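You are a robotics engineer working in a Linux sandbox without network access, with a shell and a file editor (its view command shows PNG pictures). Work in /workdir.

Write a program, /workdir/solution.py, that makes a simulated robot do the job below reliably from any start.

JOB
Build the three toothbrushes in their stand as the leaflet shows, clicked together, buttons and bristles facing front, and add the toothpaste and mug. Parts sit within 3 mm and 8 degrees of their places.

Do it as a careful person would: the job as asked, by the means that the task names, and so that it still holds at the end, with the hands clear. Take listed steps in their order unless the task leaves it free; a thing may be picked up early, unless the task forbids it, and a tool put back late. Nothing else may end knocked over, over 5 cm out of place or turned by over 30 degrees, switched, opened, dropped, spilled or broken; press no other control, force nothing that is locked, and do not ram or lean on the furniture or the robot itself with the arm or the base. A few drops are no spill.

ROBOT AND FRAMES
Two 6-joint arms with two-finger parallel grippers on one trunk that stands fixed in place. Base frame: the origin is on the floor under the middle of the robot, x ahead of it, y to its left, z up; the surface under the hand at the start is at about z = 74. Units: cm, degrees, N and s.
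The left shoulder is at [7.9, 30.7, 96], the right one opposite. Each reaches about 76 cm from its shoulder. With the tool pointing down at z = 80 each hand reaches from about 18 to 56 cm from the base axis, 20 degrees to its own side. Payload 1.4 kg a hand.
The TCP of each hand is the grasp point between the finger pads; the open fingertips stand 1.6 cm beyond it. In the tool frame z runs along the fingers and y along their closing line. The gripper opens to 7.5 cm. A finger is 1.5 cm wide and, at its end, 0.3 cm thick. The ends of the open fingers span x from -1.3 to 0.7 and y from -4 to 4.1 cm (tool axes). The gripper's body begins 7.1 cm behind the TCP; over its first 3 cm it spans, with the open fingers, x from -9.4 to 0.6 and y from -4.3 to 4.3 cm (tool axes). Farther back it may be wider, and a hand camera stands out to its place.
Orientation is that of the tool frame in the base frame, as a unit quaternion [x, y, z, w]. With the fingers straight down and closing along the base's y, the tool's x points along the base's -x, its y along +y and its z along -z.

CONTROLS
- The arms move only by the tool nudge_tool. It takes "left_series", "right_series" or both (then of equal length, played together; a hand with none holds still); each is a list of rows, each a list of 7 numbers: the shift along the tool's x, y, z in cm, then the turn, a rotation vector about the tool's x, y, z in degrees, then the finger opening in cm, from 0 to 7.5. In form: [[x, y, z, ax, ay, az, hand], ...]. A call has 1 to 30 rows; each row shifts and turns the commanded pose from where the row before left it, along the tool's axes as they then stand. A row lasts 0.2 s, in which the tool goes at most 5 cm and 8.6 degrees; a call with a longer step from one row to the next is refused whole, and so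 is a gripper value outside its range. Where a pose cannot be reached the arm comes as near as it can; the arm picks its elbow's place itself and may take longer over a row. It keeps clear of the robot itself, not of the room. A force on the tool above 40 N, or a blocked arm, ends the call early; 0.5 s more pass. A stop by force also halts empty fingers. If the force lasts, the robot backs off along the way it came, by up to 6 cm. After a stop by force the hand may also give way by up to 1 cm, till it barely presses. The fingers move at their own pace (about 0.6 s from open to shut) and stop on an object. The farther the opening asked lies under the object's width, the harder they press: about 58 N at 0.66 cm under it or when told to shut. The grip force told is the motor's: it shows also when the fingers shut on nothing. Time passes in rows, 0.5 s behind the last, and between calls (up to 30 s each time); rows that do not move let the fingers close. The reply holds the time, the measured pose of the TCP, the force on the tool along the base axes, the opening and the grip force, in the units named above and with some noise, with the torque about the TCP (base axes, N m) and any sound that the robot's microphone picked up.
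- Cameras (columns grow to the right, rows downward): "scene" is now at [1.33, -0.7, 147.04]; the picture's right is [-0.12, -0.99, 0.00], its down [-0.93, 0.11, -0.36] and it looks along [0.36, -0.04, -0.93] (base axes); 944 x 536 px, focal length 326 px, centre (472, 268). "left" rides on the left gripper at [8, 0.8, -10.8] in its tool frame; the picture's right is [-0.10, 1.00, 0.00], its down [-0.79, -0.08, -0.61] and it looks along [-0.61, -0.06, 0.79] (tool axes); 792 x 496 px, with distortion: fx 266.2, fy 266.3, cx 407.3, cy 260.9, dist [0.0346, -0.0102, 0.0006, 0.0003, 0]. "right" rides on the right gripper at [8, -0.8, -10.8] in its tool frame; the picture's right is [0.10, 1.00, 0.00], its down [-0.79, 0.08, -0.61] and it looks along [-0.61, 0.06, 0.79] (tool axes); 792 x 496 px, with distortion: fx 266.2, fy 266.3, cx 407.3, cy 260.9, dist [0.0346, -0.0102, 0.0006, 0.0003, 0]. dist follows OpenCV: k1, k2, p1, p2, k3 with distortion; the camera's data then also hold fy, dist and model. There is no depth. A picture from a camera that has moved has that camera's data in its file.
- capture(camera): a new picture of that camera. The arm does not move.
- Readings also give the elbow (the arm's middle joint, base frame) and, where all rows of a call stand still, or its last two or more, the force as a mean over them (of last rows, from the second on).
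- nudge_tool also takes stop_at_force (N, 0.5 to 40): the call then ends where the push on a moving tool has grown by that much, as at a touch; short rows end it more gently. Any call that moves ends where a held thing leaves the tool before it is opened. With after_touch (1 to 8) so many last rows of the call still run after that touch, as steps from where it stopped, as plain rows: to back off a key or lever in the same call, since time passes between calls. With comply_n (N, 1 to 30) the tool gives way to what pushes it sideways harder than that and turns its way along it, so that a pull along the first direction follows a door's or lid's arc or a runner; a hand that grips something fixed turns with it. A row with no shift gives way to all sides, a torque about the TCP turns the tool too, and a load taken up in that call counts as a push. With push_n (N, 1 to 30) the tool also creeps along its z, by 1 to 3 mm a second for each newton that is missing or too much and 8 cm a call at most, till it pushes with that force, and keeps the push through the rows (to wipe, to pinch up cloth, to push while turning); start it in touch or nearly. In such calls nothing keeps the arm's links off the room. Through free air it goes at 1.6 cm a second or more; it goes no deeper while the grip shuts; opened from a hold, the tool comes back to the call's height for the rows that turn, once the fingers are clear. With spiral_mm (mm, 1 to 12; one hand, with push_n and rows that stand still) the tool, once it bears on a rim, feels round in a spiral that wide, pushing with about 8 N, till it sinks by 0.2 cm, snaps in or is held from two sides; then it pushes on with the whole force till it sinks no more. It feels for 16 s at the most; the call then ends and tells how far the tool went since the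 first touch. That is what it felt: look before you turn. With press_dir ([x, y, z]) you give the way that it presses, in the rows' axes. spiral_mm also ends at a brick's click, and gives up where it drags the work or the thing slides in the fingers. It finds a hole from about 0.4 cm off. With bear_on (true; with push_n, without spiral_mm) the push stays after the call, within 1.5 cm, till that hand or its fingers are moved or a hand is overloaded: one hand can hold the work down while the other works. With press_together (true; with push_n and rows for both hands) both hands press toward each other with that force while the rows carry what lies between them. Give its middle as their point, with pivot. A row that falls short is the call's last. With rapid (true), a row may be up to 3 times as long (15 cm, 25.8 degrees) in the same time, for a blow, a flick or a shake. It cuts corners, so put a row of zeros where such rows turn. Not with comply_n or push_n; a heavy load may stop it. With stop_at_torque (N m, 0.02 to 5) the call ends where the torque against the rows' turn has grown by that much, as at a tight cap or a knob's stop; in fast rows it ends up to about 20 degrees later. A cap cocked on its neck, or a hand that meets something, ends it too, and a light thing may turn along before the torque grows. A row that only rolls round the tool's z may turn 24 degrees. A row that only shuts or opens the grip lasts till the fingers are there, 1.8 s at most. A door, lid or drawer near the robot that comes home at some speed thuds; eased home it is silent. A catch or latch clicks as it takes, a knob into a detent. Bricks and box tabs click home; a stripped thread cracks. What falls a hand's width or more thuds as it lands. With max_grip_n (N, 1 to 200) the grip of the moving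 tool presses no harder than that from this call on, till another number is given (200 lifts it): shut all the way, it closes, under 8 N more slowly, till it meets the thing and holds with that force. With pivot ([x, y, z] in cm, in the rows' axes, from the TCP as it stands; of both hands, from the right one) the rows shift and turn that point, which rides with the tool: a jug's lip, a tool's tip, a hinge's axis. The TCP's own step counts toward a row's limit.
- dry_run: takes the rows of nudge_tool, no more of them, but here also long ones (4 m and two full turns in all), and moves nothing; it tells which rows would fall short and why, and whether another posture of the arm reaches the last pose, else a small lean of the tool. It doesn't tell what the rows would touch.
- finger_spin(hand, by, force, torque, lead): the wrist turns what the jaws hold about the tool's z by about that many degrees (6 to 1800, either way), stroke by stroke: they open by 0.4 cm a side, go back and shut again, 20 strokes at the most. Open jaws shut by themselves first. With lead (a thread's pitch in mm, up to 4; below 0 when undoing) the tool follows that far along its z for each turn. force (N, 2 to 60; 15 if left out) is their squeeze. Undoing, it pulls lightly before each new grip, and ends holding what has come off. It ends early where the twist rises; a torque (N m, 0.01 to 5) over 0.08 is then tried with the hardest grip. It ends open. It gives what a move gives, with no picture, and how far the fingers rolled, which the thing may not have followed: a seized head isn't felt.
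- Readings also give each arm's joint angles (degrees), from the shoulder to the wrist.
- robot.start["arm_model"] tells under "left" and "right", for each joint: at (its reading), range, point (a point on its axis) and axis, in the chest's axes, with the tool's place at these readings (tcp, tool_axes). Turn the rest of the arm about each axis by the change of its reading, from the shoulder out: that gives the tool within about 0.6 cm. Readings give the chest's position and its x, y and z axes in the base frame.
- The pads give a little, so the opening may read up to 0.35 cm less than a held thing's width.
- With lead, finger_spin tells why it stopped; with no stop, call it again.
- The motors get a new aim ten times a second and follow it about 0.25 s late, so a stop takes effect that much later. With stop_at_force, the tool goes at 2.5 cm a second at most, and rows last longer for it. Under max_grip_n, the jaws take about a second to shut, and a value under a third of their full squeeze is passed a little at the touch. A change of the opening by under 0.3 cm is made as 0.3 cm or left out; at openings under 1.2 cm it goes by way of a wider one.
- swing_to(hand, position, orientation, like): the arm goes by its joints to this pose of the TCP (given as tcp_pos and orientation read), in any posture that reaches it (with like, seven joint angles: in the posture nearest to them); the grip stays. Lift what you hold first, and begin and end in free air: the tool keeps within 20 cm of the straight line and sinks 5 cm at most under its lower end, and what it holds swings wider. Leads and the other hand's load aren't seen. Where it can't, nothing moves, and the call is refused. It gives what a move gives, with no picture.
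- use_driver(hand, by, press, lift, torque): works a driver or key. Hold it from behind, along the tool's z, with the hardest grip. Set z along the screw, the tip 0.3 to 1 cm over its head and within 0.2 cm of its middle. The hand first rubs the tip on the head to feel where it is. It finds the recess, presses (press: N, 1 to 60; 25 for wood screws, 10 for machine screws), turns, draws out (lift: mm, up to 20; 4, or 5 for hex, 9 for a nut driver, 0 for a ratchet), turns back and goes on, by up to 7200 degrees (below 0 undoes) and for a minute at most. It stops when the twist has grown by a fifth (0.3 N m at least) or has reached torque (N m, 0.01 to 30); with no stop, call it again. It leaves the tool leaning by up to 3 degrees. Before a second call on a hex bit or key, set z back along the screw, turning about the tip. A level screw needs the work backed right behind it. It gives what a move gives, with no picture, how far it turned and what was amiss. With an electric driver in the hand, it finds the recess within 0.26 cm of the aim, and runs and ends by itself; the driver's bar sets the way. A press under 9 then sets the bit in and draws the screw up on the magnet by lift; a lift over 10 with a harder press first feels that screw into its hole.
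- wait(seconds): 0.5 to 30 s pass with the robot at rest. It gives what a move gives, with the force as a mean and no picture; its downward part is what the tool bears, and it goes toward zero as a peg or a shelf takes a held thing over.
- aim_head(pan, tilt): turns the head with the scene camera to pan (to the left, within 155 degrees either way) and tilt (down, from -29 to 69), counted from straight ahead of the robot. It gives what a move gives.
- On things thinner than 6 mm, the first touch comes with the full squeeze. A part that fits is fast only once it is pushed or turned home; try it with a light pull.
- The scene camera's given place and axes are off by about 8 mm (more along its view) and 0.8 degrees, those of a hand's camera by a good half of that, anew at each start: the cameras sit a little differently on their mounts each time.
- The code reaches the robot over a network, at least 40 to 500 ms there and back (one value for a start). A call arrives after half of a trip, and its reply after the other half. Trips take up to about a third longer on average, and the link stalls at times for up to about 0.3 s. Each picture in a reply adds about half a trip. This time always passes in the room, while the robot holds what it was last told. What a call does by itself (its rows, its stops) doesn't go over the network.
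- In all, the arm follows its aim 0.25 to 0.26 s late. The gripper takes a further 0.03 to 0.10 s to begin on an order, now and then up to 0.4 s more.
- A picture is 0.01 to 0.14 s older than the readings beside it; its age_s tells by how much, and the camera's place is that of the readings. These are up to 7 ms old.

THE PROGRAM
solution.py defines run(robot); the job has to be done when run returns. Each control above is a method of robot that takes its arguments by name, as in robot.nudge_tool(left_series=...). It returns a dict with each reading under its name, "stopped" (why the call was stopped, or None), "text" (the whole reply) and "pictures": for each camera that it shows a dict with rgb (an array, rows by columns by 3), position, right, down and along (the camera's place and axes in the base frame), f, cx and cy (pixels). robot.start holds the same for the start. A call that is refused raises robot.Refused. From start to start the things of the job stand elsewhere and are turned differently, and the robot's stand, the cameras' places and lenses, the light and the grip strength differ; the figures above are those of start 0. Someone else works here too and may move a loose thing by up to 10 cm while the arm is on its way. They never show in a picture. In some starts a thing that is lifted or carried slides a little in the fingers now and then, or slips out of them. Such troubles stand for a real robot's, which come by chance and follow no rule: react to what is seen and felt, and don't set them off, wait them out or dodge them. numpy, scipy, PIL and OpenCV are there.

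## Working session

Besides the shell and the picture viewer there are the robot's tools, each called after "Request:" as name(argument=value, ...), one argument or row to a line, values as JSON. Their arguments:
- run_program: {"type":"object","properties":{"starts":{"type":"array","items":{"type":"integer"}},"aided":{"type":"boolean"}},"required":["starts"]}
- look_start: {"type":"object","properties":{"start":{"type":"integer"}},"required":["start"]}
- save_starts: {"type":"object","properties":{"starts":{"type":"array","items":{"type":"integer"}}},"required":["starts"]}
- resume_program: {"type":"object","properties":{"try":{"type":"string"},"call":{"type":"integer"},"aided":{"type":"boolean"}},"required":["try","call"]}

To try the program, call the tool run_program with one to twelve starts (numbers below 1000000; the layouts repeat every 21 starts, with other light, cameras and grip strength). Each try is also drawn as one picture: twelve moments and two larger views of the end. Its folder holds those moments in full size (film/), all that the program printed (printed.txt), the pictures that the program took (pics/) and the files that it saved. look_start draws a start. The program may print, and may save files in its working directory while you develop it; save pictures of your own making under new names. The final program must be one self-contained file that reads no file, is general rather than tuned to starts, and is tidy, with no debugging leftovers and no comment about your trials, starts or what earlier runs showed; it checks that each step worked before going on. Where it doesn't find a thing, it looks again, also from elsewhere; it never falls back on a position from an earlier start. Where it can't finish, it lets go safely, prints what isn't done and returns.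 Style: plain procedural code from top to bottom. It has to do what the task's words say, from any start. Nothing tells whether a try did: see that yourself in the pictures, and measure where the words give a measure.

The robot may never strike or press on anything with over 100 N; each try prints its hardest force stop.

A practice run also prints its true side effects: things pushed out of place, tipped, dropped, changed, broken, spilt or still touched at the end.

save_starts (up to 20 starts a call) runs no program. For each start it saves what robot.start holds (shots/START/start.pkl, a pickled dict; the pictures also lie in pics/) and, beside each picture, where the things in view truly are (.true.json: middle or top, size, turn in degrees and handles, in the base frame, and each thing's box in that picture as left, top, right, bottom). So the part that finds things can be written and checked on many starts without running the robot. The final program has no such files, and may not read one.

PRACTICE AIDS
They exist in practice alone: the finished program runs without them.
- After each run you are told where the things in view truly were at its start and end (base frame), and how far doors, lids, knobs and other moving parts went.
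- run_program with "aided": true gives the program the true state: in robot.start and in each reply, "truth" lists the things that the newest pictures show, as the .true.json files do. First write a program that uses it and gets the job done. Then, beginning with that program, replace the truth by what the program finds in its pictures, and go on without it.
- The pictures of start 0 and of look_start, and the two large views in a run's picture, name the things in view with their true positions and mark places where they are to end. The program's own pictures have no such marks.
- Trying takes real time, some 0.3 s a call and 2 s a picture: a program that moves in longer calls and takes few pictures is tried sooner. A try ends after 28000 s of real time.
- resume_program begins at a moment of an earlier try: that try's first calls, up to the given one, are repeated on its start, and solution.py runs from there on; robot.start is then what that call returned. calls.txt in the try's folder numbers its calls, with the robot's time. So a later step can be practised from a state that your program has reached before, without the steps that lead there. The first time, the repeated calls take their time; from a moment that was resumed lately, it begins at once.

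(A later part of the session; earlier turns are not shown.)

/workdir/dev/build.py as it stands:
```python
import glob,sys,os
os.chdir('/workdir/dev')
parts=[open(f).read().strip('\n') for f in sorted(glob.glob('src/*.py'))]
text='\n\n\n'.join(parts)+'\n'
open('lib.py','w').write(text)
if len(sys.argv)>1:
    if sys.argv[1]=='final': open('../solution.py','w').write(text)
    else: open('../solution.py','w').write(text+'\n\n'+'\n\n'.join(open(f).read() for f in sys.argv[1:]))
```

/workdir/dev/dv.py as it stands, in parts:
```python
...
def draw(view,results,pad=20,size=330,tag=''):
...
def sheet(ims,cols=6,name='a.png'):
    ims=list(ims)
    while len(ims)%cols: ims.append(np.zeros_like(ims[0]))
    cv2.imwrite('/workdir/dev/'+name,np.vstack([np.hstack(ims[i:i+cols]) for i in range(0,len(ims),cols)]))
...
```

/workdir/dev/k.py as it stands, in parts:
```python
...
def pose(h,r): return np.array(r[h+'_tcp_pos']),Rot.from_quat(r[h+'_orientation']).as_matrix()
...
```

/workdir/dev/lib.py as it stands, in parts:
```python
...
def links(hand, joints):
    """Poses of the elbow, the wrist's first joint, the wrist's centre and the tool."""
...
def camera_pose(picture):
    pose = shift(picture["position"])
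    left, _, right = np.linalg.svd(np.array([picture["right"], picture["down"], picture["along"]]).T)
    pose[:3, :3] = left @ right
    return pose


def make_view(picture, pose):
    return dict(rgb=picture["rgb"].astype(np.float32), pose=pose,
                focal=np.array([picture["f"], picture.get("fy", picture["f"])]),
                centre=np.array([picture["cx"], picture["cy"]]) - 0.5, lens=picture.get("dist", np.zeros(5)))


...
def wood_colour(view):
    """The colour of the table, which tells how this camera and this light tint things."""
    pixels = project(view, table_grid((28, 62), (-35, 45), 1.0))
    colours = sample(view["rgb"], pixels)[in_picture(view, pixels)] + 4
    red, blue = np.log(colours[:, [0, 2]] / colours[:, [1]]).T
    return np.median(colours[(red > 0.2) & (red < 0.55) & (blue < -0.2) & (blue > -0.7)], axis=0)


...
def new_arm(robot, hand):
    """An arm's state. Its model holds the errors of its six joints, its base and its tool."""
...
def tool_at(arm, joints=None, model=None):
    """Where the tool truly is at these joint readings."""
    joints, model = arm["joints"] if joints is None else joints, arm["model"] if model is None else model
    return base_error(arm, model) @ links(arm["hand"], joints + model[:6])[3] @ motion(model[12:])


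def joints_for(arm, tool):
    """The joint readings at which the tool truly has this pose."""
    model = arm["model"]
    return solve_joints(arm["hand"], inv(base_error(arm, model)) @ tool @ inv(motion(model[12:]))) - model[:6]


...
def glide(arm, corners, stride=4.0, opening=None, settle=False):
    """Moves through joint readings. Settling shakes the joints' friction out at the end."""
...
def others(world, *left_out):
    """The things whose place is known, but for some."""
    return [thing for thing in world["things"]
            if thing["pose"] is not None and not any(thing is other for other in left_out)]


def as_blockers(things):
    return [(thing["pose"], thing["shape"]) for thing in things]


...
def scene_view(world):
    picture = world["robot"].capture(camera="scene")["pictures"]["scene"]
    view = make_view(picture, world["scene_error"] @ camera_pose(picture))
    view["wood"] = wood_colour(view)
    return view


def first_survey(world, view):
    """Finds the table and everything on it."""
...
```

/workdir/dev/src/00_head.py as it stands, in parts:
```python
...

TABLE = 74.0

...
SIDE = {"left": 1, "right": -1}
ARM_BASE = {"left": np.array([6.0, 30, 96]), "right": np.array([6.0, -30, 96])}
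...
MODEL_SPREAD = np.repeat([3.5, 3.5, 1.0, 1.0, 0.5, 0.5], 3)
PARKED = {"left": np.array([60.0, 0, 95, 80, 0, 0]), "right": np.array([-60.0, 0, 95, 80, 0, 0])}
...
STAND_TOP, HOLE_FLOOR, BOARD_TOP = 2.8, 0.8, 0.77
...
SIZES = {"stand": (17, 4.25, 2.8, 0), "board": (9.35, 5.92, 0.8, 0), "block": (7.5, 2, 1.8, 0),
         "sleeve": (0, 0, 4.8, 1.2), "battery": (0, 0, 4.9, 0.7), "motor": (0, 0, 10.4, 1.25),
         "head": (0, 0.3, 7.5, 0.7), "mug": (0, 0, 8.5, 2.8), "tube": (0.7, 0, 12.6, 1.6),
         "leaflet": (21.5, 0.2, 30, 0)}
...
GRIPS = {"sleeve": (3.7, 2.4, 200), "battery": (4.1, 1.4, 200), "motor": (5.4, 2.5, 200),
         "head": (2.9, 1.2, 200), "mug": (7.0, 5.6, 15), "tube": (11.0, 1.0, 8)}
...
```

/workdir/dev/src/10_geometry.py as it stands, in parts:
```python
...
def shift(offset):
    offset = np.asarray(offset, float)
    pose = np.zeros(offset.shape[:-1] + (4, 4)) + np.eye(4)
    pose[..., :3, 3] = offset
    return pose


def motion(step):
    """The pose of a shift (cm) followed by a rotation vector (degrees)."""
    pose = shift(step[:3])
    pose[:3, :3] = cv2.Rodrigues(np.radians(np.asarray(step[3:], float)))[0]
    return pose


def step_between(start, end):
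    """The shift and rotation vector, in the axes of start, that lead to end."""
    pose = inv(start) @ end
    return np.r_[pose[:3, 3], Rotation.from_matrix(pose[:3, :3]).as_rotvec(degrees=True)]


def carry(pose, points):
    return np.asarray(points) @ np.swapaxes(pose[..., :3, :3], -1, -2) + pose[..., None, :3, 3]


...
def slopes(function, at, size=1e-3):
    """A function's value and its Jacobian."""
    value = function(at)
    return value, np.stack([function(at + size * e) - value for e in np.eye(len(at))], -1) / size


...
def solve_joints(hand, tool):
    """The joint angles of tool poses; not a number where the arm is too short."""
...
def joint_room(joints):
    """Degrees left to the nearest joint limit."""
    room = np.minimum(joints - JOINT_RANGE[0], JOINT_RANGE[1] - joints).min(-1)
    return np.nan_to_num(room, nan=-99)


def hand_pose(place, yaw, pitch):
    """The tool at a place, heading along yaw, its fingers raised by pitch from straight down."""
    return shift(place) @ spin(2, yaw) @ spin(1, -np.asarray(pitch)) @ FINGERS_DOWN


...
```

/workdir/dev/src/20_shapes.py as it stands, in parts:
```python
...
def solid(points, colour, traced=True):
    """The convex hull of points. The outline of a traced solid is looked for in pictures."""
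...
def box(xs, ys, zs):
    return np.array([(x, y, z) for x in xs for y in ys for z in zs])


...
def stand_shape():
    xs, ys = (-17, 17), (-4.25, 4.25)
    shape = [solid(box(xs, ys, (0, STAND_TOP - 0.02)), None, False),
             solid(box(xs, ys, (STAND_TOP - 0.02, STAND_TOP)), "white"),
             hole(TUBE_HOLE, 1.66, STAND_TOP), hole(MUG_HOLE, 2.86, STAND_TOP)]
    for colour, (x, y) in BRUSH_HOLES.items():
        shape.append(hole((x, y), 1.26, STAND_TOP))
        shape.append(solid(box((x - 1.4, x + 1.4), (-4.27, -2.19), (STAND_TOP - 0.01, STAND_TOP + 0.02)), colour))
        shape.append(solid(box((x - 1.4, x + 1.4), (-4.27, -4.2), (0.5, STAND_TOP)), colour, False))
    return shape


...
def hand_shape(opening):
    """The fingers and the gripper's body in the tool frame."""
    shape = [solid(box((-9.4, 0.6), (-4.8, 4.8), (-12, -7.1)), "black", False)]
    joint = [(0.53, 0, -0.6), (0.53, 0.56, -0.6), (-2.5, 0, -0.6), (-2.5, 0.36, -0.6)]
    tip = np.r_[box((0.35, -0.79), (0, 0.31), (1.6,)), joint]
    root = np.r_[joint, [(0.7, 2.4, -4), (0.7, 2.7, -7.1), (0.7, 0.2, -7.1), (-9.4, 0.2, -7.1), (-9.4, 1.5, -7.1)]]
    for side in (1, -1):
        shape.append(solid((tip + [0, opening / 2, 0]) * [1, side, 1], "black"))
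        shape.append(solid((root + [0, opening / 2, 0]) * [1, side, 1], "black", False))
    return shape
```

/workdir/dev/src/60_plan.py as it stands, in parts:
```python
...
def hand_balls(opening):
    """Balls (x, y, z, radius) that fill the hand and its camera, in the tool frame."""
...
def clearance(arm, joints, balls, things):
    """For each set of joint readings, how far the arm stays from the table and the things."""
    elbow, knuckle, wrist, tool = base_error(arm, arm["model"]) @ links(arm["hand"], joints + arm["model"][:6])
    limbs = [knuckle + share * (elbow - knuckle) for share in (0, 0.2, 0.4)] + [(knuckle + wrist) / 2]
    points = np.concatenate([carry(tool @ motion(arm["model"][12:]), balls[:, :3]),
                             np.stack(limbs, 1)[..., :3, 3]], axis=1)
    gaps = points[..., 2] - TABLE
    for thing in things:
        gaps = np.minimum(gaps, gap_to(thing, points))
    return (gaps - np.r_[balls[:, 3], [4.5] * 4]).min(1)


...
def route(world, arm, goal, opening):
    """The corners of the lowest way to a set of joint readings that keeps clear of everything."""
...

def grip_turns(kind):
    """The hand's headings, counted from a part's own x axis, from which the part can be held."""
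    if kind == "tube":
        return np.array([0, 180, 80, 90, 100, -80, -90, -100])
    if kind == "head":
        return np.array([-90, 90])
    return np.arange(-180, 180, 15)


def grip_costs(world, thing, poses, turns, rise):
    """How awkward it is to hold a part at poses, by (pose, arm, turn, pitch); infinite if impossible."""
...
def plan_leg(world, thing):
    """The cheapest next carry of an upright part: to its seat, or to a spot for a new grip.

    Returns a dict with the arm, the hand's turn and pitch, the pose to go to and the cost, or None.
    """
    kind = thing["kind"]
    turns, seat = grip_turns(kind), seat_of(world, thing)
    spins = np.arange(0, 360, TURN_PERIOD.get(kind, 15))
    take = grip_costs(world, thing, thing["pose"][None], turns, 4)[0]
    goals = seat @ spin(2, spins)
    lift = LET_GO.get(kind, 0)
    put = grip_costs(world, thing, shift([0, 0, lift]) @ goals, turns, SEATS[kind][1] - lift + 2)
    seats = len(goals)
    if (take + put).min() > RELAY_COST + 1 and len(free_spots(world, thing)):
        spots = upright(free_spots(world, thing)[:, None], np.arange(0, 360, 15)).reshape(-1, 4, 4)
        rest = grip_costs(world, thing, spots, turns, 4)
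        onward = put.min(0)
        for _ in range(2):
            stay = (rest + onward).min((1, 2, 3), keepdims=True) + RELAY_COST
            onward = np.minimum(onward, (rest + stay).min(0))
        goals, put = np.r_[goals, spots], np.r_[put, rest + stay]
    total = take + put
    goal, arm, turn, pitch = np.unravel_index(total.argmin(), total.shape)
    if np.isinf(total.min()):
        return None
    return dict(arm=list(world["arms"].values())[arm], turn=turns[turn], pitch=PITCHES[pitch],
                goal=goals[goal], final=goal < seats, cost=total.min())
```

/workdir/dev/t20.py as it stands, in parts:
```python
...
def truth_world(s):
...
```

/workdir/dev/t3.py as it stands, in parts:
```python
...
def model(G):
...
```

```bash
cd /workdir/dev; python3 - <<'EOF'
s=open('src/10_geometry.py').read()
s=s.replace('''    return np.r_[pose[:3, 3], Rotation.from_matrix(pose[:3, :3]).as_rotvec(degrees=True)]
''','''    return np.concatenate([pose[..., :3, 3], Rotation.from_matrix(pose[..., :3, :3]).as_rotvec(degrees=True)], -1)
''')
open('src/10_geometry.py','w').write(s)
s=open('src/20_shapes.py').read()
s=s.replace('''    return shape
'''if False else '''        shape.append(solid((root + [0, opening / 2, 0]) * [1, side, 1], "black", False))
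    return shape
''','''        shape.append(solid((root + [0, opening / 2, 0]) * [1, side, 1], "black", False))
    return shape


def shadow_shape(opening):
    """The gap between the fingers, where a held part is too dark to make out."""
    return [solid(np.concatenate([piece["points"] for piece in hand_shape(opening)[1:]]), None, False)]
''')
open('src/20_shapes.py','w').write(s)
s=open('src/60_plan.py').read()
s=s.replace('''    take = grip_costs(world, thing, thing["pose"][None], turns, 4)[0]''','''    take = grip_costs(world, thing, thing["pose"][None], turns, hover_height(kind))[0]''')
s=s.replace('rest = grip_costs(world, thing, spots, turns, 4)','rest = grip_costs(world, thing, spots, turns, hover_height(kind))')
s=s.replace('''def grip_turns(kind):''','''def hover_height(kind):
    """How far over its grip the hand is clear of a standing part."""
    return SIZES[kind][2] - GRIPS[kind][0] + 2.5


def grip_turns(kind):''')
open('src/60_plan.py','w').write(s)
EOF
cat > src/70_sight.py <<'EOF'
# ---------------------------------------------------------------- the hands' cameras

def travel(world, arm, goal, opening=None, settle=False):
    """Moves to a set of joint readings, over whatever is in the way."""
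    opening = arm["opening"] if opening is None else opening
    return glide(arm, route(world, arm, goal, opening), 3.0 if arm["load"] else 4.0, opening, settle)


def park(world, arm):
    if abs(arm["joints"] - PARKED[arm["hand"]]).max() > 4:
        travel(world, arm, PARKED[arm["hand"]])


def look(arm):
    """A picture of a hand's camera, placed by the arm's model."""
    picture = arm["robot"].capture(camera=arm["hand"])["pictures"][arm["hand"]]
    arm["joints"] = solve_joints(arm["hand"], camera_pose(picture) @ inv(arm["told_mount"]))
    view = make_view(picture, tool_at(arm) @ arm["mount"])
    view.update(wood=arm["wood"], tool=tool_at(arm), hand=[(tool_at(arm), hand_shape(arm["width"]))])
    return view


def camera_spread(arm, joints):
    """How unsure the model leaves the camera's pose, along the camera's axes."""
    camera = tool_at(arm, joints) @ arm["mount"]
    rows = slopes(lambda model: step_between(camera, tool_at(arm, joints, model) @ arm["mount"]), arm["model"])[1]
    return np.sqrt(((rows @ arm["doubt"]) * rows).sum(-1))


def see_stand(world, arm, view, blockers=()):
    """Fits the stand to a hand's picture. Each good fit is kept for the arm's model."""
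    stand = world["stand"]
    blockers = [*view["hand"], *blockers, *as_blockers(thing for thing in world["parts"] if thing["pose"] is not None)]
    spread = 1.5 * camera_spread(arm, arm["joints"]) + np.repeat([0.3, 0.5], 3)
    search = spread[:2].max() + np.radians(spread[3:5].max()) * norm(stand["pose"][:3, 3] - view["pose"][:3, 3])
    best = dict(share=0)
    for depth, roll in ((0, 0), (0, 1), (0, -1), (1, 0), (-1, 0), (1, 1), (-1, -1), (1, -1), (-1, 1)):
        guess = view["pose"] @ motion(spread * [0, 0, depth, 0, 0, roll]) @ inv(view["pose"]) @ stand["pose"]
        seen = fit(view, stand["shape"], guess, spread, search, blockers, view["pose"])
        best = max(best, seen, key=lambda result: result["share"])
        if best["share"] > 0.72:
            break
    if best["share"] < 0.5 or best["count"] < 40:
        return None
    scatter = inv(best["firm"] + np.diag(0.1 / spread ** 2)) + np.diag(np.repeat([0.06, 0.12], 3) ** 2)
    camera = stand["pose"] @ inv(best["pose"]) @ view["pose"]
    arm["sights"].append((arm["joints"], camera, np.linalg.cholesky(inv(scatter)).T))
    return best["pose"]


def refit_model(arm):
    """Fits the arm's errors to all the pictures of the stand that its camera has taken."""
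    joints, cameras, weights = map(np.array, zip(*arm["sights"]))

    def misses(model):
        steps = step_between(cameras, tool_at(arm, joints, model) @ arm["mount"])
        return np.r_[np.einsum("nij,nj->ni", weights, steps).ravel(), model / MODEL_SPREAD]

    solution = least_squares(misses, arm["model"], loss="soft_l1", f_scale=2)
    arm["model"], arm["doubt"] = solution.x, inv(solution.jac.T @ solution.jac)


def refit_mount(arm, views):
    """Finds where the camera sits on the hand, from the fingers in its pictures."""
    for search in (1.3, 0):
        firm, pull = np.diag([6.0] * 3), 6.0 * (arm["mount"] - arm["told_mount"])[:3, 3]
        for view in views:
            seen = fit(dict(view, pose=arm["mount"]), view["hand"][0][1], np.eye(4), [1] * 3 + [0.001] * 3, search)
            if seen["share"] > 0.7:
                firm, pull = firm + seen["firm"][:3, :3], pull + seen["firm"][:3, :3] @ seen["pose"][:3, 3]
        arm["mount"] = shift(-np.linalg.solve(firm, pull)) @ arm["mount"]


def outlooks(arm, target, points):
    """Joint readings, over the arm's part of the table, at which its camera has the points in view."""
    side = SIDE[arm["hand"]]
    heading, reach, height, turn, pitch = np.reshape(np.meshgrid(
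        range(-60, 21, 16), (26, 34, 42, 50, 58), (88, 94, 100, 106), (-40, -20, 0, 20, 40), (0, 15, 30, 45)), (5, -1))
    angle = np.radians(side * heading)
    places = np.c_[ARM_BASE[arm["hand"]][:2] + reach[:, None] * np.c_[np.cos(angle), np.sin(angle)], height]
    tools = hand_pose(places, np.degrees(np.arctan2(*(target[:2] - places[:, :2]).T[::-1])) + turn, pitch)
    local = carry(inv(tools @ arm["mount"]), points)
    across, down = np.moveaxis(local[..., :2] / np.maximum(local[..., 2:], 0.01), -1, 0)
    in_view = (abs(across) < 1.2) & (down > -0.8) & (down < -0.05 + 0.3 * np.maximum(abs(across) - 0.3, 0))
    joints = joints_for(arm, tools)
    chosen = (joint_room(joints) > 12) & (in_view.mean(1) > 0.75)
    return joints[chosen], norm(local[chosen], axis=-1).mean(1)


def calibrate(world, arm):
    """Looks at the stand from several sides, to learn where this arm's hand and camera truly are."""
    stand, views, woods = world["stand"]["pose"], [], []
    points = carry(stand, box(np.linspace(-16, 16, 5), (-4, 4), (STAND_TOP,)))
    for number in range(12):
        joints, distances = outlooks(arm, stand[:3, 3], points)
        spread = camera_spread(arm, joints)
        doubt = norm(spread * np.repeat([1, 0.25], 3), axis=1)
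        spare = clearance(arm, joints, hand_balls(7.5), others(world)) - 2.5 - 1.5 * doubt
        worth = np.log(doubt) - distances / (50 if arm["sights"] else 10) + 3 * np.minimum(spare, 0)
        for view in views:
            worth -= np.exp(-(norm(joints - view["joints"], axis=1) / 25) ** 2)
        travel(world, arm, joints[worth.argmax()], (5.5, 2.5)[number % 2])
        view = look(arm)
        woods.append(wood_colour(view))
        view["joints"], view["wood"] = arm["joints"], np.nanmedian(woods, axis=0)
        arm["wood"] = view["wood"]
        views.append(view)
        if see_stand(world, arm, view) is not None:
            refit_model(arm)
        if len(arm["sights"]) >= 7:
            break
    if len(arm["sights"]) < 4:
        return False
    refit_mount(arm, views)
    refit_model(arm)
    return True
EOF
cat > log.py <<'EOF'
# ---- development logging
import pickle as _pk, time as _tm, sys as _sys, traceback as _tb
np.set_printoptions(precision=2,suppress=True,linewidth=200)
LOG=[];TRUTH=[None];_F=open('notes.txt','w');_T0=_tm.time()
def note(*a): print(*a,file=_F,flush=True)
class Spy:
    def __init__(s,r): s.r=r;s.start=r.start;s.Refused=r.Refused;s.n=0
    def __getattr__(s,k):
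        f=getattr(s.r,k)
        def g(**kw):
            r=f(**kw);s.n+=1
            if k=='capture':
                TRUTH[0]=r.get('truth');s.pic=r['pictures'][kw['camera']]
                if kw['camera']=='scene' and not hasattr(s,'saved') and TRUTH[0]: s.saved=1;_pk.dump(dict(pic=s.pic,truth=TRUTH[0]),open('scene.pkl','wb'))
            else:
                s.last=r
                extra=[l for l in r['text'].split('\n') if l and not l.startswith(('t:','left_','right_','chest','head','left joints','right joints'))]
                if extra or r['stopped']: note('   #',s.n,'TEXT',extra,r['stopped'])
            return r
        return g
_look=look
def look(arm):
    q=arm['joints'];v=_look(arm);R=arm['robot'];fr=_sys._getframe(1)
    LOG.append(dict(n=R.n,where=fr.f_code.co_name,hand=arm['hand'],pic={k:x for k,x in R.pic.items() if k!='rgb'},truth=TRUTH[0],read=q,
       arm={k:arm[k] for k in('hand','joints','aim','width','opening','mount','told_mount','model','doubt','wood')},load=arm['load'] and (arm['load'][0]['kind'],arm['load'][0]['colour'],arm['load'][1].copy()),
       things=[(t['kind'],t['colour'],None if t['pose'] is None else t['pose'].copy(),t['placed']) for t in W[0]['things']],fits=[]))
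    v['n']=R.n;return v
_fit=fit
def fit(view,shape,pose,spread,search=0.0,blockers=(),frame=None):
    r=_fit(view,shape,pose,spread,search,blockers,frame)
    if LOG and view.get('n')==LOG[-1]['n']: LOG[-1]['fits'].append(dict(by=_sys._getframe(1).f_code.co_name,prior=pose,**{k:r[k] for k in('pose','share','count','found','strain') if k in r},**({'line':dict(pixels=r['line']['pixels'].astype(np.float32))} if 'line' in r else {})))
    return r
W=[None];_nw=new_world
def new_world(robot): W[0]=_nw(robot);return W[0]
_run=run
def run(robot):
    try: _run(Spy(robot))
    except Exception: note(_tb.format_exc());print(_tb.format_exc()[-600:])
    finally:
        note('real',round(_tm.time()-_T0),'cpu',round(_tm.process_time()));_pk.dump(LOG,open('log.pkl','wb'))
EOF
cat > e2.py <<'EOF'
def run(robot):
    world=new_world(robot);world['arms']={h:new_arm(robot,h) for h in SIDE}
    for h in SIDE: glide(world['arms'][h],[PARKED[h]])
    robot.aim_head(pan=0,tilt=55)
    first_survey(world,scene_view(world))
    for h,arm in world['arms'].items():
        ok=calibrate(world,arm);note(h,ok,arm['model'],(arm['mount']-arm['told_mount'])[:3,3]);park(world,arm)
EOF
python3 build.py e2.py log.py; cat > t21.py <<'EOF'
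from t20 import *
for s in (0,2,7):
    w=truth_world(s)
    for h,arm in w['arms'].items():
        stand=w['stand']['pose'];points = carry(stand, box(np.linspace(-16, 16, 5), (-4, 4), (STAND_TOP,)))
        t0=time.time();j,d=outlooks(arm,stand[:3,3],points);sp=camera_spread(arm,j);doubt = norm(sp * np.repeat([1, 0.25], 3), axis=1);c=clearance(arm,j,hand_balls(7.5),others(w));print(s,h,len(j),d.min(),d.max(),doubt.min(),doubt.max(),c.max(),time.time()-t0)
        r=route(w,arm,j[0],5);print(r)
EOF
python3 t21.py
```

```text
0 left 403 24.828602589275246 75.61866401223848 3.8291465325242733 5.912359416670546 29.934718991024045 0.03875231742858887
[array([ 21.12,   6.03, 102.37,  71.53,   1.19, -20.95]), array([-75.75, -17.44, 149.37,  18.04,  35.24,  44.96]), array([-75.75, -17.44, 149.37,  18.04,  35.24,  44.96])]
0 right 239 24.984414593543445 52.554993585851626 3.8313764675107156 5.577108709606458 29.654949513644603 0.02655816078186035
[array([-45.9 ,   2.69,  97.09,  79.81,  -0.09,  45.68]), array([ 79.34,   4.16, 128.25,  53.  , -44.74, -97.66]), array([ 79.34,   4.16, 128.25,  53.  , -44.74, -97.66])]
2 left 497 29.530946737436427 76.5091255785846 3.8265794080183757 5.974706326046512 30.603984489160847 0.05038857460021973
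[array([-19.78,  18.65,  86.38,  74.56,   0.29,  19.79]), array([-77.39, -13.42, 145.67,  24.05,  39.45,  55.36]), array([-77.39, -13.42, 145.67,  24.05,  39.45,  55.36])]
2 right 489 28.293278094862615 71.82836038006025 3.832930743002152 5.961891312575944 30.603984489160847 0.046427249908447266
[array([-34.12,   4.89, 103.31,  71.61,  -1.06,  34.  ]), array([ 79.35,   3.93, 128.49,  52.62, -44.78, -97.13]), array([ 79.35,   3.93, 128.49,  52.62, -44.78, -97.13])]
7 left 349 26.355838727193607 65.29443831087013 3.827450194763488 5.925828834886994 27.624638498248892 0.035506248474121094
[array([ 29.99,   5.3 ,  89.79,  84.19,   1.06, -29.89]), array([-58.39, -15.6 , 143.7 ,  22.23,  -4.65,  -8.1 ]), array([-58.39, -15.6 , 143.7 ,  22.23,  -4.65,  -8.1 ])]
7 right 274 25.78780983661982 57.75199512130153 3.830343091843838 5.931009282410674 26.527271707376055 0.02990126609802246
[array([ 24.84,   5.26,  94.09,  80.5 ,   0.34, -24.92]), array([  69.75,    5.39,  122.57,   59.05,  -29.24, -104.12]), array([  69.75,    5.39,  122.57,   59.05,  -29.24, -104.12])]
```

```bash
cd /workdir/dev; python3 - <<'EOF'
s=open('src/60_plan.py').read()
s=s.replace('''    gaps = points[..., 2] - TABLE
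''','''    gaps = np.minimum(points[..., 2] - TABLE, norm(points[..., :2], axis=-1) - TRUNK_RADIUS)
''').replace("stays from the table and the things","stays from the table, the trunk and the things")
open('src/60_plan.py','w').write(s)
s=open('src/00_head.py').read()
s=s.replace('TABLE = 74.0','TABLE, TRUNK_RADIUS = 74.0, 11.0')
open('src/00_head.py','w').write(s)
s=open('src/70_sight.py').read()
s=s.replace('chosen = (joint_room(joints) > 12) &','chosen = (joint_room(joints) > 12) & (abs(joints[:, 0]) < 62) &')
open('src/70_sight.py','w').write(s)
EOF
python3 build.py e2.py log.py
```

```text
(no output)
```

Request:
run_program(
  starts=[32,34,38],
  aided=true,
)

```text
start 32: the program ran to its end; ended at 95 s after 36 calls; force stops 0; side effects: none; picture: runs/011_start32/film.png
truly, at the start (base frame, cm): toothbrush stand middle [47.2, 3.9, 75.4], turned 102.0 degrees; battery sleeve middle [63.7, 32.5, 76.4], turned -146.0 degrees; toothbrush battery middle [72.4, 22.8, 76.5], turned 143.0 degrees; battery sleeve middle [36.3, 35.1, 76.4], turned -165.0 degrees; toothbrush battery middle [68.9, 18.8, 76.5], turned 74.0 degrees; battery sleeve middle [40.1, 44.2, 76.4], turned 48.0 degrees; toothbrush battery middle [35.9, 13.5, 76.5], turned 129.0 degrees; toothpaste tube middle [42.9, 29.9, 80.3], turned -2.0 degrees; tooth mug middle [53.9, 26.5, 78.2], turned 174.0 degrees; motor unit middle [49.8, -31.0, 80.0], turned -99.0 degrees; brush head middle [41.7, -36.4, 78.5], turned -99.0 degrees; motor unit middle [48.9, -37.4, 80.0], turned -99.0 degrees; brush head middle [43.7, -23.5, 78.5], turned -99.0 degrees; motor unit middle [50.8, -24.6, 80.0], turned -99.0 degrees; brush head middle [42.7, -29.9, 78.5], turned -99.0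 degrees; peg board middle [46.4, -30.5, 75.3], turned -99.0 degrees
truly, at the end (base frame, cm): toothbrush stand middle [47.2, 3.9, 75.4], turned 102.0 degrees; battery sleeve middle [63.7, 32.5, 76.4], turned -146.0 degrees; toothbrush battery middle [72.4, 22.8, 76.5], turned 143.0 degrees; battery sleeve middle [36.3, 35.1, 76.4], turned -165.0 degrees; toothbrush battery middle [68.9, 18.8, 76.5], turned 74.0 degrees; battery sleeve middle [40.1, 44.2, 76.4], turned 48.0 degrees; toothbrush battery middle [35.9, 13.5, 76.5], turned 129.0 degrees; toothpaste tube middle [42.9, 29.9, 80.3], turned -2.0 degrees; tooth mug middle [53.9, 26.5, 78.2], turned 174.0 degrees; motor unit middle [49.8, -31.0, 80.0], turned -99.0 degrees; brush head middle [41.7, -36.4, 78.5], turned -99.0 degrees; motor unit middle [48.9, -37.4, 80.0], turned -99.0 degrees; brush head middle [43.7, -23.5, 78.5], turned -99.0 degrees; motor unit middle [50.8, -24.6, 80.0], turned -99.0 degrees; brush head middle [42.7, -29.9, 78.5], turned -99.0 degrees

start 34: the program ran to its end; ended at 85 s after 34 calls; force stops 0; side effects: none; picture: runs/011_start34/film.png
truly, at the start (base frame, cm): toothbrush stand middle [39.5, -0.4, 75.4], turned 180.0 degrees; battery sleeve middle [42.7, 51.6, 76.4], turned 164.0 degrees; toothbrush battery middle [30.0, 34.8, 76.5], turned -133.0 degrees; battery sleeve middle [65.2, 28.6, 76.4], turned -75.0 degrees; toothbrush battery middle [21.7, 6.8, 76.5], turned 47.0 degrees; battery sleeve middle [47.9, 44.6, 76.4], turned -8.0 degrees; toothbrush battery middle [34.6, 42.0, 76.5], turned -81.0 degrees; toothpaste tube middle [41.0, 20.1, 80.3], turned -12.0 degrees; tooth mug middle [47.8, 37.3, 78.2], turned 75.0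 degrees; motor unit middle [50.4, -24.6, 80.0], turned -105.0 degrees; brush head middle [41.8, -29.0, 78.5], turned -105.0 degrees; motor unit middle [48.8, -30.9, 80.0], turned -105.0 degrees; brush head middle [45.2, -16.5, 78.5], turned -105.0 degrees; motor unit middle [52.1, -18.3, 80.0], turned -105.0 degrees; brush head middle [43.5, -22.8, 78.5], turned -105.0 degrees; cell block middle [26.0, 22.0, 74.9], turned -90.0 degrees
truly, at the end (base frame, cm): toothbrush stand middle [39.5, -0.4, 75.4], turned 180.0 degrees; battery sleeve middle [42.7, 51.6, 76.4], turned 164.0 degrees; toothbrush battery middle [30.0, 34.8, 76.5], turned -133.0 degrees; battery sleeve middle [65.2, 28.6, 76.4], turned -75.0 degrees; toothbrush battery middle [21.7, 6.8, 76.5], turned 47.0 degrees; battery sleeve middle [47.9, 44.6, 76.4], turned -8.0 degrees; toothbrush battery middle [34.6, 42.0, 76.5], turned -81.0 degrees; toothpaste tube middle [41.0, 20.1, 80.3], turned -12.0 degrees; tooth mug middle [47.8, 37.3, 78.2], turned 75.0 degrees; motor unit middle [50.4, -24.6, 80.0], turned -105.0 degrees; brush head middle [41.8, -29.0, 78.5], turned -105.0 degrees; motor unit middle [48.8, -30.9, 80.0], turned -105.0 degrees; brush head middle [45.2, -16.5, 78.5], turned -105.0 degrees; motor unit middle [52.1, -18.3, 80.0], turned -105.0 degrees; brush head middle [43.5, -22.8, 78.5], turned -105.0 degrees; cell block middle [26.0, 22.0, 74.9], turned -90.0 degrees

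start 38: the program ran to its end; ended at 77 s after 34 calls; force stops 0; side effects: none; picture: runs/011_start38/film.png
truly, at the start (base frame, cm): toothbrush stand middle [61.7, -4.0, 75.4], turned 68.0 degrees; battery sleeve middle [47.4, 12.8, 76.4], turned 46.0 degrees; toothbrush battery middle [56.2, 26.4, 76.5], turned -52.0 degrees; battery sleeve middle [41.3, 36.2, 76.4], turned -100.0 degrees; toothbrush battery middle [37.9, 25.1, 76.5], turned -61.0 degrees; battery sleeve middle [47.9, 18.4, 76.4], turned -171.0 degrees; toothbrush battery middle [48.3, 4.6, 76.5], turned -177.0 degrees; toothpaste tube middle [59.6, 37.4, 80.3], turned 101.0 degrees; tooth mug middle [66.4, 24.7, 78.2], turned 52.0 degrees; motor unit middle [48.3, -36.6, 80.0], turned -112.0 degrees; brush head middle [39.2, -40.0, 78.5], turned -112.0 degrees; motor unit middle [45.9, -42.7, 80.0], turned -112.0 degrees; brush head middle [44.0, -28.0, 78.5], turned -112.0 degrees; motor unit middle [50.7, -30.6, 80.0], turned -112.0 degrees; brush head middle [41.6, -34.0, 78.5], turned -112.0 degrees; peg board middle [45.0, -35.4, 75.3], turned -112.0 degrees
truly, at the end (base frame, cm): toothbrush stand middle [61.7, -4.0, 75.4], turned 68.0 degrees; battery sleeve middle [47.4, 12.8, 76.4], turned 46.0 degrees; toothbrush battery middle [56.2, 26.4, 76.5], turned -52.0 degrees; battery sleeve middle [41.3, 36.2, 76.4], turned -100.0 degrees; toothbrush battery middle [37.9, 25.1, 76.5], turned -61.0 degrees; battery sleeve middle [47.9, 18.4, 76.4], turned -171.0 degrees; toothbrush battery middle [48.3, 4.6, 76.5], turned -177.0 degrees; toothpaste tube middle [59.6, 37.4, 80.3], turned 101.0 degrees; tooth mug middle [66.4, 24.7, 78.2], turned 52.0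 degrees; motor unit middle [48.3, -36.6, 80.0], turned -112.0 degrees; brush head middle [39.2, -40.0, 78.5], turned -112.0 degrees; motor unit middle [45.9, -42.7, 80.0], turned -112.0 degrees; brush head middle [44.0, -28.0, 78.5], turned -112.0 degrees; motor unit middle [50.7, -30.6, 80.0], turned -112.0 degrees; brush head middle [41.6, -34.0, 78.5], turned -112.0 degrees; peg board middle [45.0, -35.4, 75.3], turned -112.0 degrees
```

```bash
cd /workdir/dev; cat ../runs/011*/notes.txt; cat > lg.py <<'EOF'
from dv import *
import os
def load(d):
    d=glob.glob(f'/workdir/runs/*{d}*')[-1] if not os.path.isdir(d) else d
    L=pickle.load(open(d+'/log.pkl','rb'))
    for e in L: e['dir']=d
    return L
def view_of(e):
    f=f"{e['dir']}/pics/{e['n']:03d}_{e['hand']}.png";rgb=cv2.imread(f)[:,:,::-1]
    a=e['arm'];v=make_view(dict(e['pic'],rgb=rgb),tool_at(a)@a['mount']);v.update(wood=a['wood'],tool=tool_at(a),hand=[(tool_at(a),hand_shape(a['width']))]);return v
def show(es,cols=6,size=330,pick=lambda e:e['fits'],pad=15):
    sheet([draw(view_of(e),pick(e),pad,size,f"{e['n']} {e['where']} "+' '.join(f"{f['share']:.2f}" for f in pick(e))) for e in es],cols)
EOF
cat > t22.py <<'EOF'
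from lg import *
es=[]
for d in ('011_start32','011_start34','011_start38'):
    L=load(d)
    for e in L:
        f=max(e['fits'],key=lambda f:f['share'] if f['by']=='see_stand' else -1);a=e['arm'];v=tool_at(a)
        st=e['things'][0][2];T=f['pose']@inv(st)
        ff=[x for x in e['fits'] if x['by']=='refit_mount']
        print(d[-2:],e['hand'][0],len(e['fits']),round(f['share'],2),f['count'],'tool',v[:3,3].round(0),'err',step_between(v,inv(T)@v),'pic-read',(links(e['hand'],a['joints'])[3]-links(e['hand'],e['read'])[3])[:3,3],a['width'],[(round(x['share'],2),x['pose'][:3,3]) for x in ff[1:]])
        e['best']=f;es.append(e)
show(es[:18],pick=lambda e:[e['best']])
EOF
python3 t22.py
```

```text
left True [-0.5   1.11  0.11 -3.5  -0.8  -2.52 -0.61  0.22  0.17 -0.1  -1.1  -0.04  0.21  0.07 -0.13  0.01  0.59  0.04] [ 0.23 -0.26 -0.12]
right True [-0.56  0.92 -0.13 -2.57  0.43  0.18 -0.94 -0.15 -0.01 -0.17 -0.83 -0.05  0.13  0.01 -0.16 -0.12  0.13 -0.  ] [ 0.83  0.17 -0.81]
real 86 cpu 11
left True [ 0.14  1.1   0.68 -2.67  0.06 -0.87  0.22  0.59  0.17 -0.01 -1.34  0.01  0.38  0.02 -0.01  0.32  0.07  0.02] [-0.76 -0.3   0.74]
right True [ 0.32  0.82  0.09 -7.12 -2.56 -0.45 -1.84  0.87  0.41  0.57 -1.16  0.03  0.56  0.2   0.16 -0.26  0.49 -0.01] [-0.3  -0.57  0.1 ]
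real 82 cpu 9
left True [-0.23  0.56 -0.25 -3.41  0.33  1.47 -1.85 -0.34 -0.22  0.19 -0.85 -0.02  0.06 -0.11 -0.17  0.14 -0.03 -0.02] [-0.88  0.07  0.96]
right True [ 0.09  1.01  0.26  3.12 -1.51  1.59  0.99 -0.16 -0.07 -0.02 -1.08  0.01  0.33 -0.1   0.06 -0.07  0.26 -0.02] [-0.16 -0.12 -0.02]
real 71 cpu 9
32 l 1 0.75 238 tool [43. 11. 89.] err [-0.38 -0.77 -0.65  1.42 -2.51  2.65] pic-read [0.06 0.01 0.01] 5.51 []
32 l 1 0.84 243 tool [47. 21. 88.] err [ 0.88  0.29 -0.19 -1.37  0.2   0.34] pic-read [-0.04  0.01  0.03] 2.49 []
32 l 1 0.74 259 tool [42. -5. 88.] err [-0.04 -0.14  0.4  -0.13 -0.41 -0.09] pic-read [ 0.04  0.09 -0.11] 5.51 []
32 l 1 0.78 298 tool [43. 10. 88.] err [ 0.15 -0.18 -0.11  0.16  0.01 -0.04] pic-read [0.01 0.01 0.01] 2.49 []
32 l 1 0.75 91 tool [53. 47. 89.] err [ 0.35 -0.05  0.    0.45 -0.04 -0.24] pic-read [ 0.01 -0.05  0.03] 5.51 []
32 l 9 0.69 183 tool [ 25.  12. 106.] err [ 0.21  0.04 -0.22  0.09 -0.17 -0.16] pic-read [ 0.06 -0.02  0.02] 2.49 []
32 l 3 0.73 197 tool [36. 14. 88.] err [-0.03 -0.08 -0.04 -0.15  0.12  0.04] pic-read [-0.03 -0.01  0.02] 5.51 [(np.float64(0.79), array([-0.02,  0.  ,  0.02]))]
32 r 1 0.74 264 tool [42.  5. 94.] err [ 1.04  0.51 -0.83 -1.45 -1.26  1.08] pic-read [ 0.04 -0.02 -0.03] 5.51 []
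32 r 9 0.47 150 tool [ 43. -10.  88.] err [ 1.08 -1.61 -0.32  0.35 -1.55 -1.36] pic-read [ 0.05  0.03 -0.  ] 2.49 []
32 r 2 0.77 253 tool [50. -7. 88.] err [ 1.18 -1.18 -1.48  1.39 -0.81 -1.17] pic-read [ 0.07  0.02 -0.02] 5.51 []
32 r 9 0.65 154 tool [ 25. -12.  88.] err [ 0.26 -0.03  0.19 -0.04 -0.19 -0.15] pic-read [ 0.01 -0.01 -0.06] 2.49 []
32 r 1 0.76 260 tool [36. -1. 94.] err [-0.09  0.13 -0.06  0.15  0.05 -0.2 ] pic-read [ 0.07  0.01 -0.01] 5.51 []
32 r 9 0.56 65 tool [ 53. -47.  88.] err [-0.21  0.36  0.38 -0.16 -0.4   0.25] pic-read [-0.01  0.04 -0.19] 2.49 []
32 r 1 0.93 275 tool [50. -7. 88.] err [-0.1  -0.14  0.08 -0.1   0.16  0.02] pic-read [ 0.03  0.03 -0.01] 5.51 []
32 r 11 0.67 217 tool [36. -1. 87.] err [-0.02 -0.04  0.14  0.02  0.14 -0.06] pic-read [0.03 0.03 0.02] 2.49 [(np.float64(0.92), array([ 0.07,  0.  , -0.11]))]
34 l 1 0.95 354 tool [36.  1. 88.] err [-0.82  0.74  0.91 -0.67 -1.85  0.98] pic-read [-0.1  -0.15 -0.  ] 5.5 []
34 l 1 0.81 298 tool [50.  6. 88.] err [-0.76 -0.62 -0.06  0.3   0.26 -0.01] pic-read [-0.17 -0.13  0.09] 2.51 []
34 l 1 0.82 192 tool [32. 32. 88.] err [-0.49 -0.13 -0.1   0.66 -0.81 -0.32] pic-read [ 0.02 -0.11  0.08] 5.5 []
34 l 1 0.87 245 tool [31.  7. 88.] err [ 0.02 -0.04  0.01  0.    0.16  0.02] pic-read [0.09 0.02 0.04] 2.51 []
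34 l 1 0.93 333 tool [30.  6. 88.] err [ 0.12 -0.03 -0.06 -0.06  0.02  0.03] pic-read [-0.08 -0.13  0.02] 5.5 []
34 l 1 0.81 152 tool [38. 41. 88.] err [-0.02 -0.05 -0.07 -0.01 -0.06 -0.03] pic-read [ 0.01 -0.14  0.07] 2.51 []
34 l 3 0.93 304 tool [36. 14. 94.] err [ 0.02  0.04 -0.07 -0.2  -0.15 -0.13] pic-read [-0.15 -0.07  0.  ] 5.5 [(np.float64(0.94), array([ 0.  , -0.  , -0.01]))]
34 r 1 0.83 243 tool [36. -1. 88.] err [-2.56  0.56 -0.27  3.52 -6.1  -0.49] pic-read [ 0.04  0.07 -0.  ] 5.5 []
34 r 1 0.78 248 tool [ 36. -14.  88.] err [-0.44 -0.29  0.48  1.13 -0.13 -0.89] pic-read [0.02 0.1  0.01] 2.51 []
34 r 9 0.67 142 tool [ 31. -39.  88.] err [ 0.12 -0.42 -0.67 -0.6  -0.87  0.63] pic-read [0.05 0.04 0.04] 5.5 []
34 r 1 0.74 194 tool [ 29. -18. 106.] err [-0.39 -0.06 -0.06 -0.19 -0.53  0.16] pic-read [ 0.02 -0.   -0.  ] 2.51 []
34 r 9 0.7 196 tool [31. -6. 89.] err [-0.03  0.22  0.61  0.15 -0.37  0.09] pic-read [0.   0.01 0.  ] 5.5 []
34 r 1 0.82 339 tool [36. -1. 88.] err [-0.06  0.14  0.14 -0.07  0.17 -0.25] pic-read [0.04 0.02 0.01] 2.51 []
34 r 11 0.72 212 tool [ 25. -12.  94.] err [-0.07 -0.18 -0.39 -0.66 -0.13  0.54] pic-read [0.05 0.07 0.05] 5.5 [(np.float64(0.99), array([ 0.  ,  0.  , -0.01]))]
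38 l 1 0.81 261 tool [ 48. -10.  89.] err [-0.89 -1.57 -0.18  0.87 -3.47 -1.99] pic-read [ 0.12 -0.04  0.02] 5.5 []
38 l 1 0.8 217 tool [50.  6. 88.] err [-0.74 -1.22  0.53 -0.36 -0.63  0.03] pic-read [ 0.02 -0.16  0.01] 2.5 []
38 l 9 0.71 134 tool [32. 32. 88.] err [-0.99  0.37 -0.52  0.12 -0.4  -0.32] pic-read [ 0.11 -0.03  0.03] 5.5 []
38 l 1 0.91 282 tool [ 50.   7. 100.] err [ 0.36  0.22 -0.26  0.17  0.05 -0.1 ] pic-read [ 0.09 -0.01  0.02] 2.5 []
38 l 9 0.71 166 tool [30.  6. 88.] err [-0.18 -0.25 -0.07  0.24  0.07 -0.11] pic-read [0.06 0.03 0.02] 5.5 []
38 l 1 0.89 261 tool [63. 18. 94.] err [ 0.17 -0.24  0.1   0.03  0.04 -0.08] pic-read [ 0.11 -0.13  0.  ] 2.5 []
38 l 3 0.79 202 tool [43. 11. 87.] err [ 0.02  0.   -0.14  0.1  -0.03  0.09] pic-read [ 0.03  0.01 -0.05] 5.5 [(np.float64(0.92), array([-0.01, -0.  , -0.  ]))]
38 r 1 0.85 290 tool [50. -7. 88.] err [-0.4  -1.45  0.6   3.49  0.   -3.31] pic-read [ 0.01 -0.02  0.01] 5.5 []
38 r 1 0.98 265 tool [ 55. -19.  94.] err [-0.12 -0.39  0.27 -1.    0.16  0.69] pic-read [-0.09 -0.05  0.04] 2.5 []
38 r 9 0.71 175 tool [31. -6. 88.] err [ 0.38 -0.21  0.36  0.49  0.34 -0.43] pic-read [-0.12  0.02  0.03] 5.5 []
38 r 1 0.83 124 tool [ 38. -42.  88.] err [-0.19 -0.16 -0.15  0.4  -0.38 -0.32] pic-read [-0.02  0.01  0.02] 2.5 []
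38 r 1 0.84 294 tool [57. -3. 88.] err [ 0.06  0.01  0.01 -0.03  0.16 -0.17] pic-read [-0.01 -0.02  0.05] 5.5 []
38 r 1 0.82 277 tool [50. -6. 94.] err [ 0.24  0.04 -0.03 -0.02  0.03 -0.14] pic-read [-0.01 -0.04 -0.02] 2.5 []
38 r 3 0.91 301 tool [ 47. -21.  88.] err [-0.12 -0.14 -0.02 -0.01 -0.06 -0.08] pic-read [-0.1   0.    0.03] 5.5 [(np.float64(0.97), array([-0.01,  0.  ,  0.01]))][ WARN:0@0.309] global loadsave.cpp:275 findDecoder imread_('/workdir/runs/011_start32/pics/006_left.png'): can't open/read file: check file path/integrity
Traceback (most recent call last):
  File "/workdir/dev/t22.py", line 11, in <module>
    show(es[:18],pick=lambda e:[e['best']])
    ~~~~^^^^^^^^^^^^^^^^^^^^^^^^^^^^^^^^^^^
  File "/workdir/dev/lg.py", line 12, in show
    sheet([draw(view_of(e),pick(e),pad,size,f"{e['n']} {e['where']} "+' '.join(f"{f['share']:.2f}" for f in pick(e))) for e in es],cols)
                ~~~~~~~^^^
  File "/workdir/dev/lg.py", line 9, in view_of
    f=f"{e['dir']}/pics/{e['n']:03d}_{e['hand']}.png";rgb=cv2.imread(f)[:,:,::-1]
                                                          ~~~~~~~~~~~~~^^^^^^^^^^
TypeError: 'NoneType' object is not subscriptable
```

```bash
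cd /workdir/dev; ls ../runs/011_start32/pics | grep png | tr '\n' ' '; head -12 ../runs/011_start32/calls.txt | cut -c1-150; python3 -c "
from lg import *
print([e['n'] for e in load('011_start32')]); print(load('011_start32')[0]['pic'])"
```

```text
000_left.png 000_right.png 000_scene.png 005_scene.png 008_left.png 010_left.png 014_left.png 016_left.png 019_left.png 021_left.png 024_left.png 029_right.png 032_right.png 034_right.png 037_right.png 039_right.png 042_right.png 044_right.png 047_right.png 1 3.2 s nudge_tool
2 6.4 s nudge_tool
3 7.6 s aim_head
4 7.8 s capture
5 15.9 s nudge_tool
6 16.2 s capture
7 20.9 s nudge_tool
8 21.1 s capture
9 27.8 s nudge_tool
10 28.0 s capture
11 31.6 s nudge_tool
12 31.8 s capture
[6, 8, 10, 12, 14, 16, 18, 21, 23, 25, 27, 29, 31, 33, 35]
{'position': array([30.42, 14.77, 90.58]), 'right': array([0.32, 0.94, 0.06]), 'down': array([ 0.1 , -0.1 ,  0.99]), 'along': array([ 0.94, -0.31, -0.13]), 'f': 266.2, 'cx': 407.3, 'cy': 260.9, 'fy': 266.3, 'dist': array([ 0.03, -0.01,  0.  ,  0.  ,  0.  ]), 'model': 'radial', 'age_s': 0.035}
```

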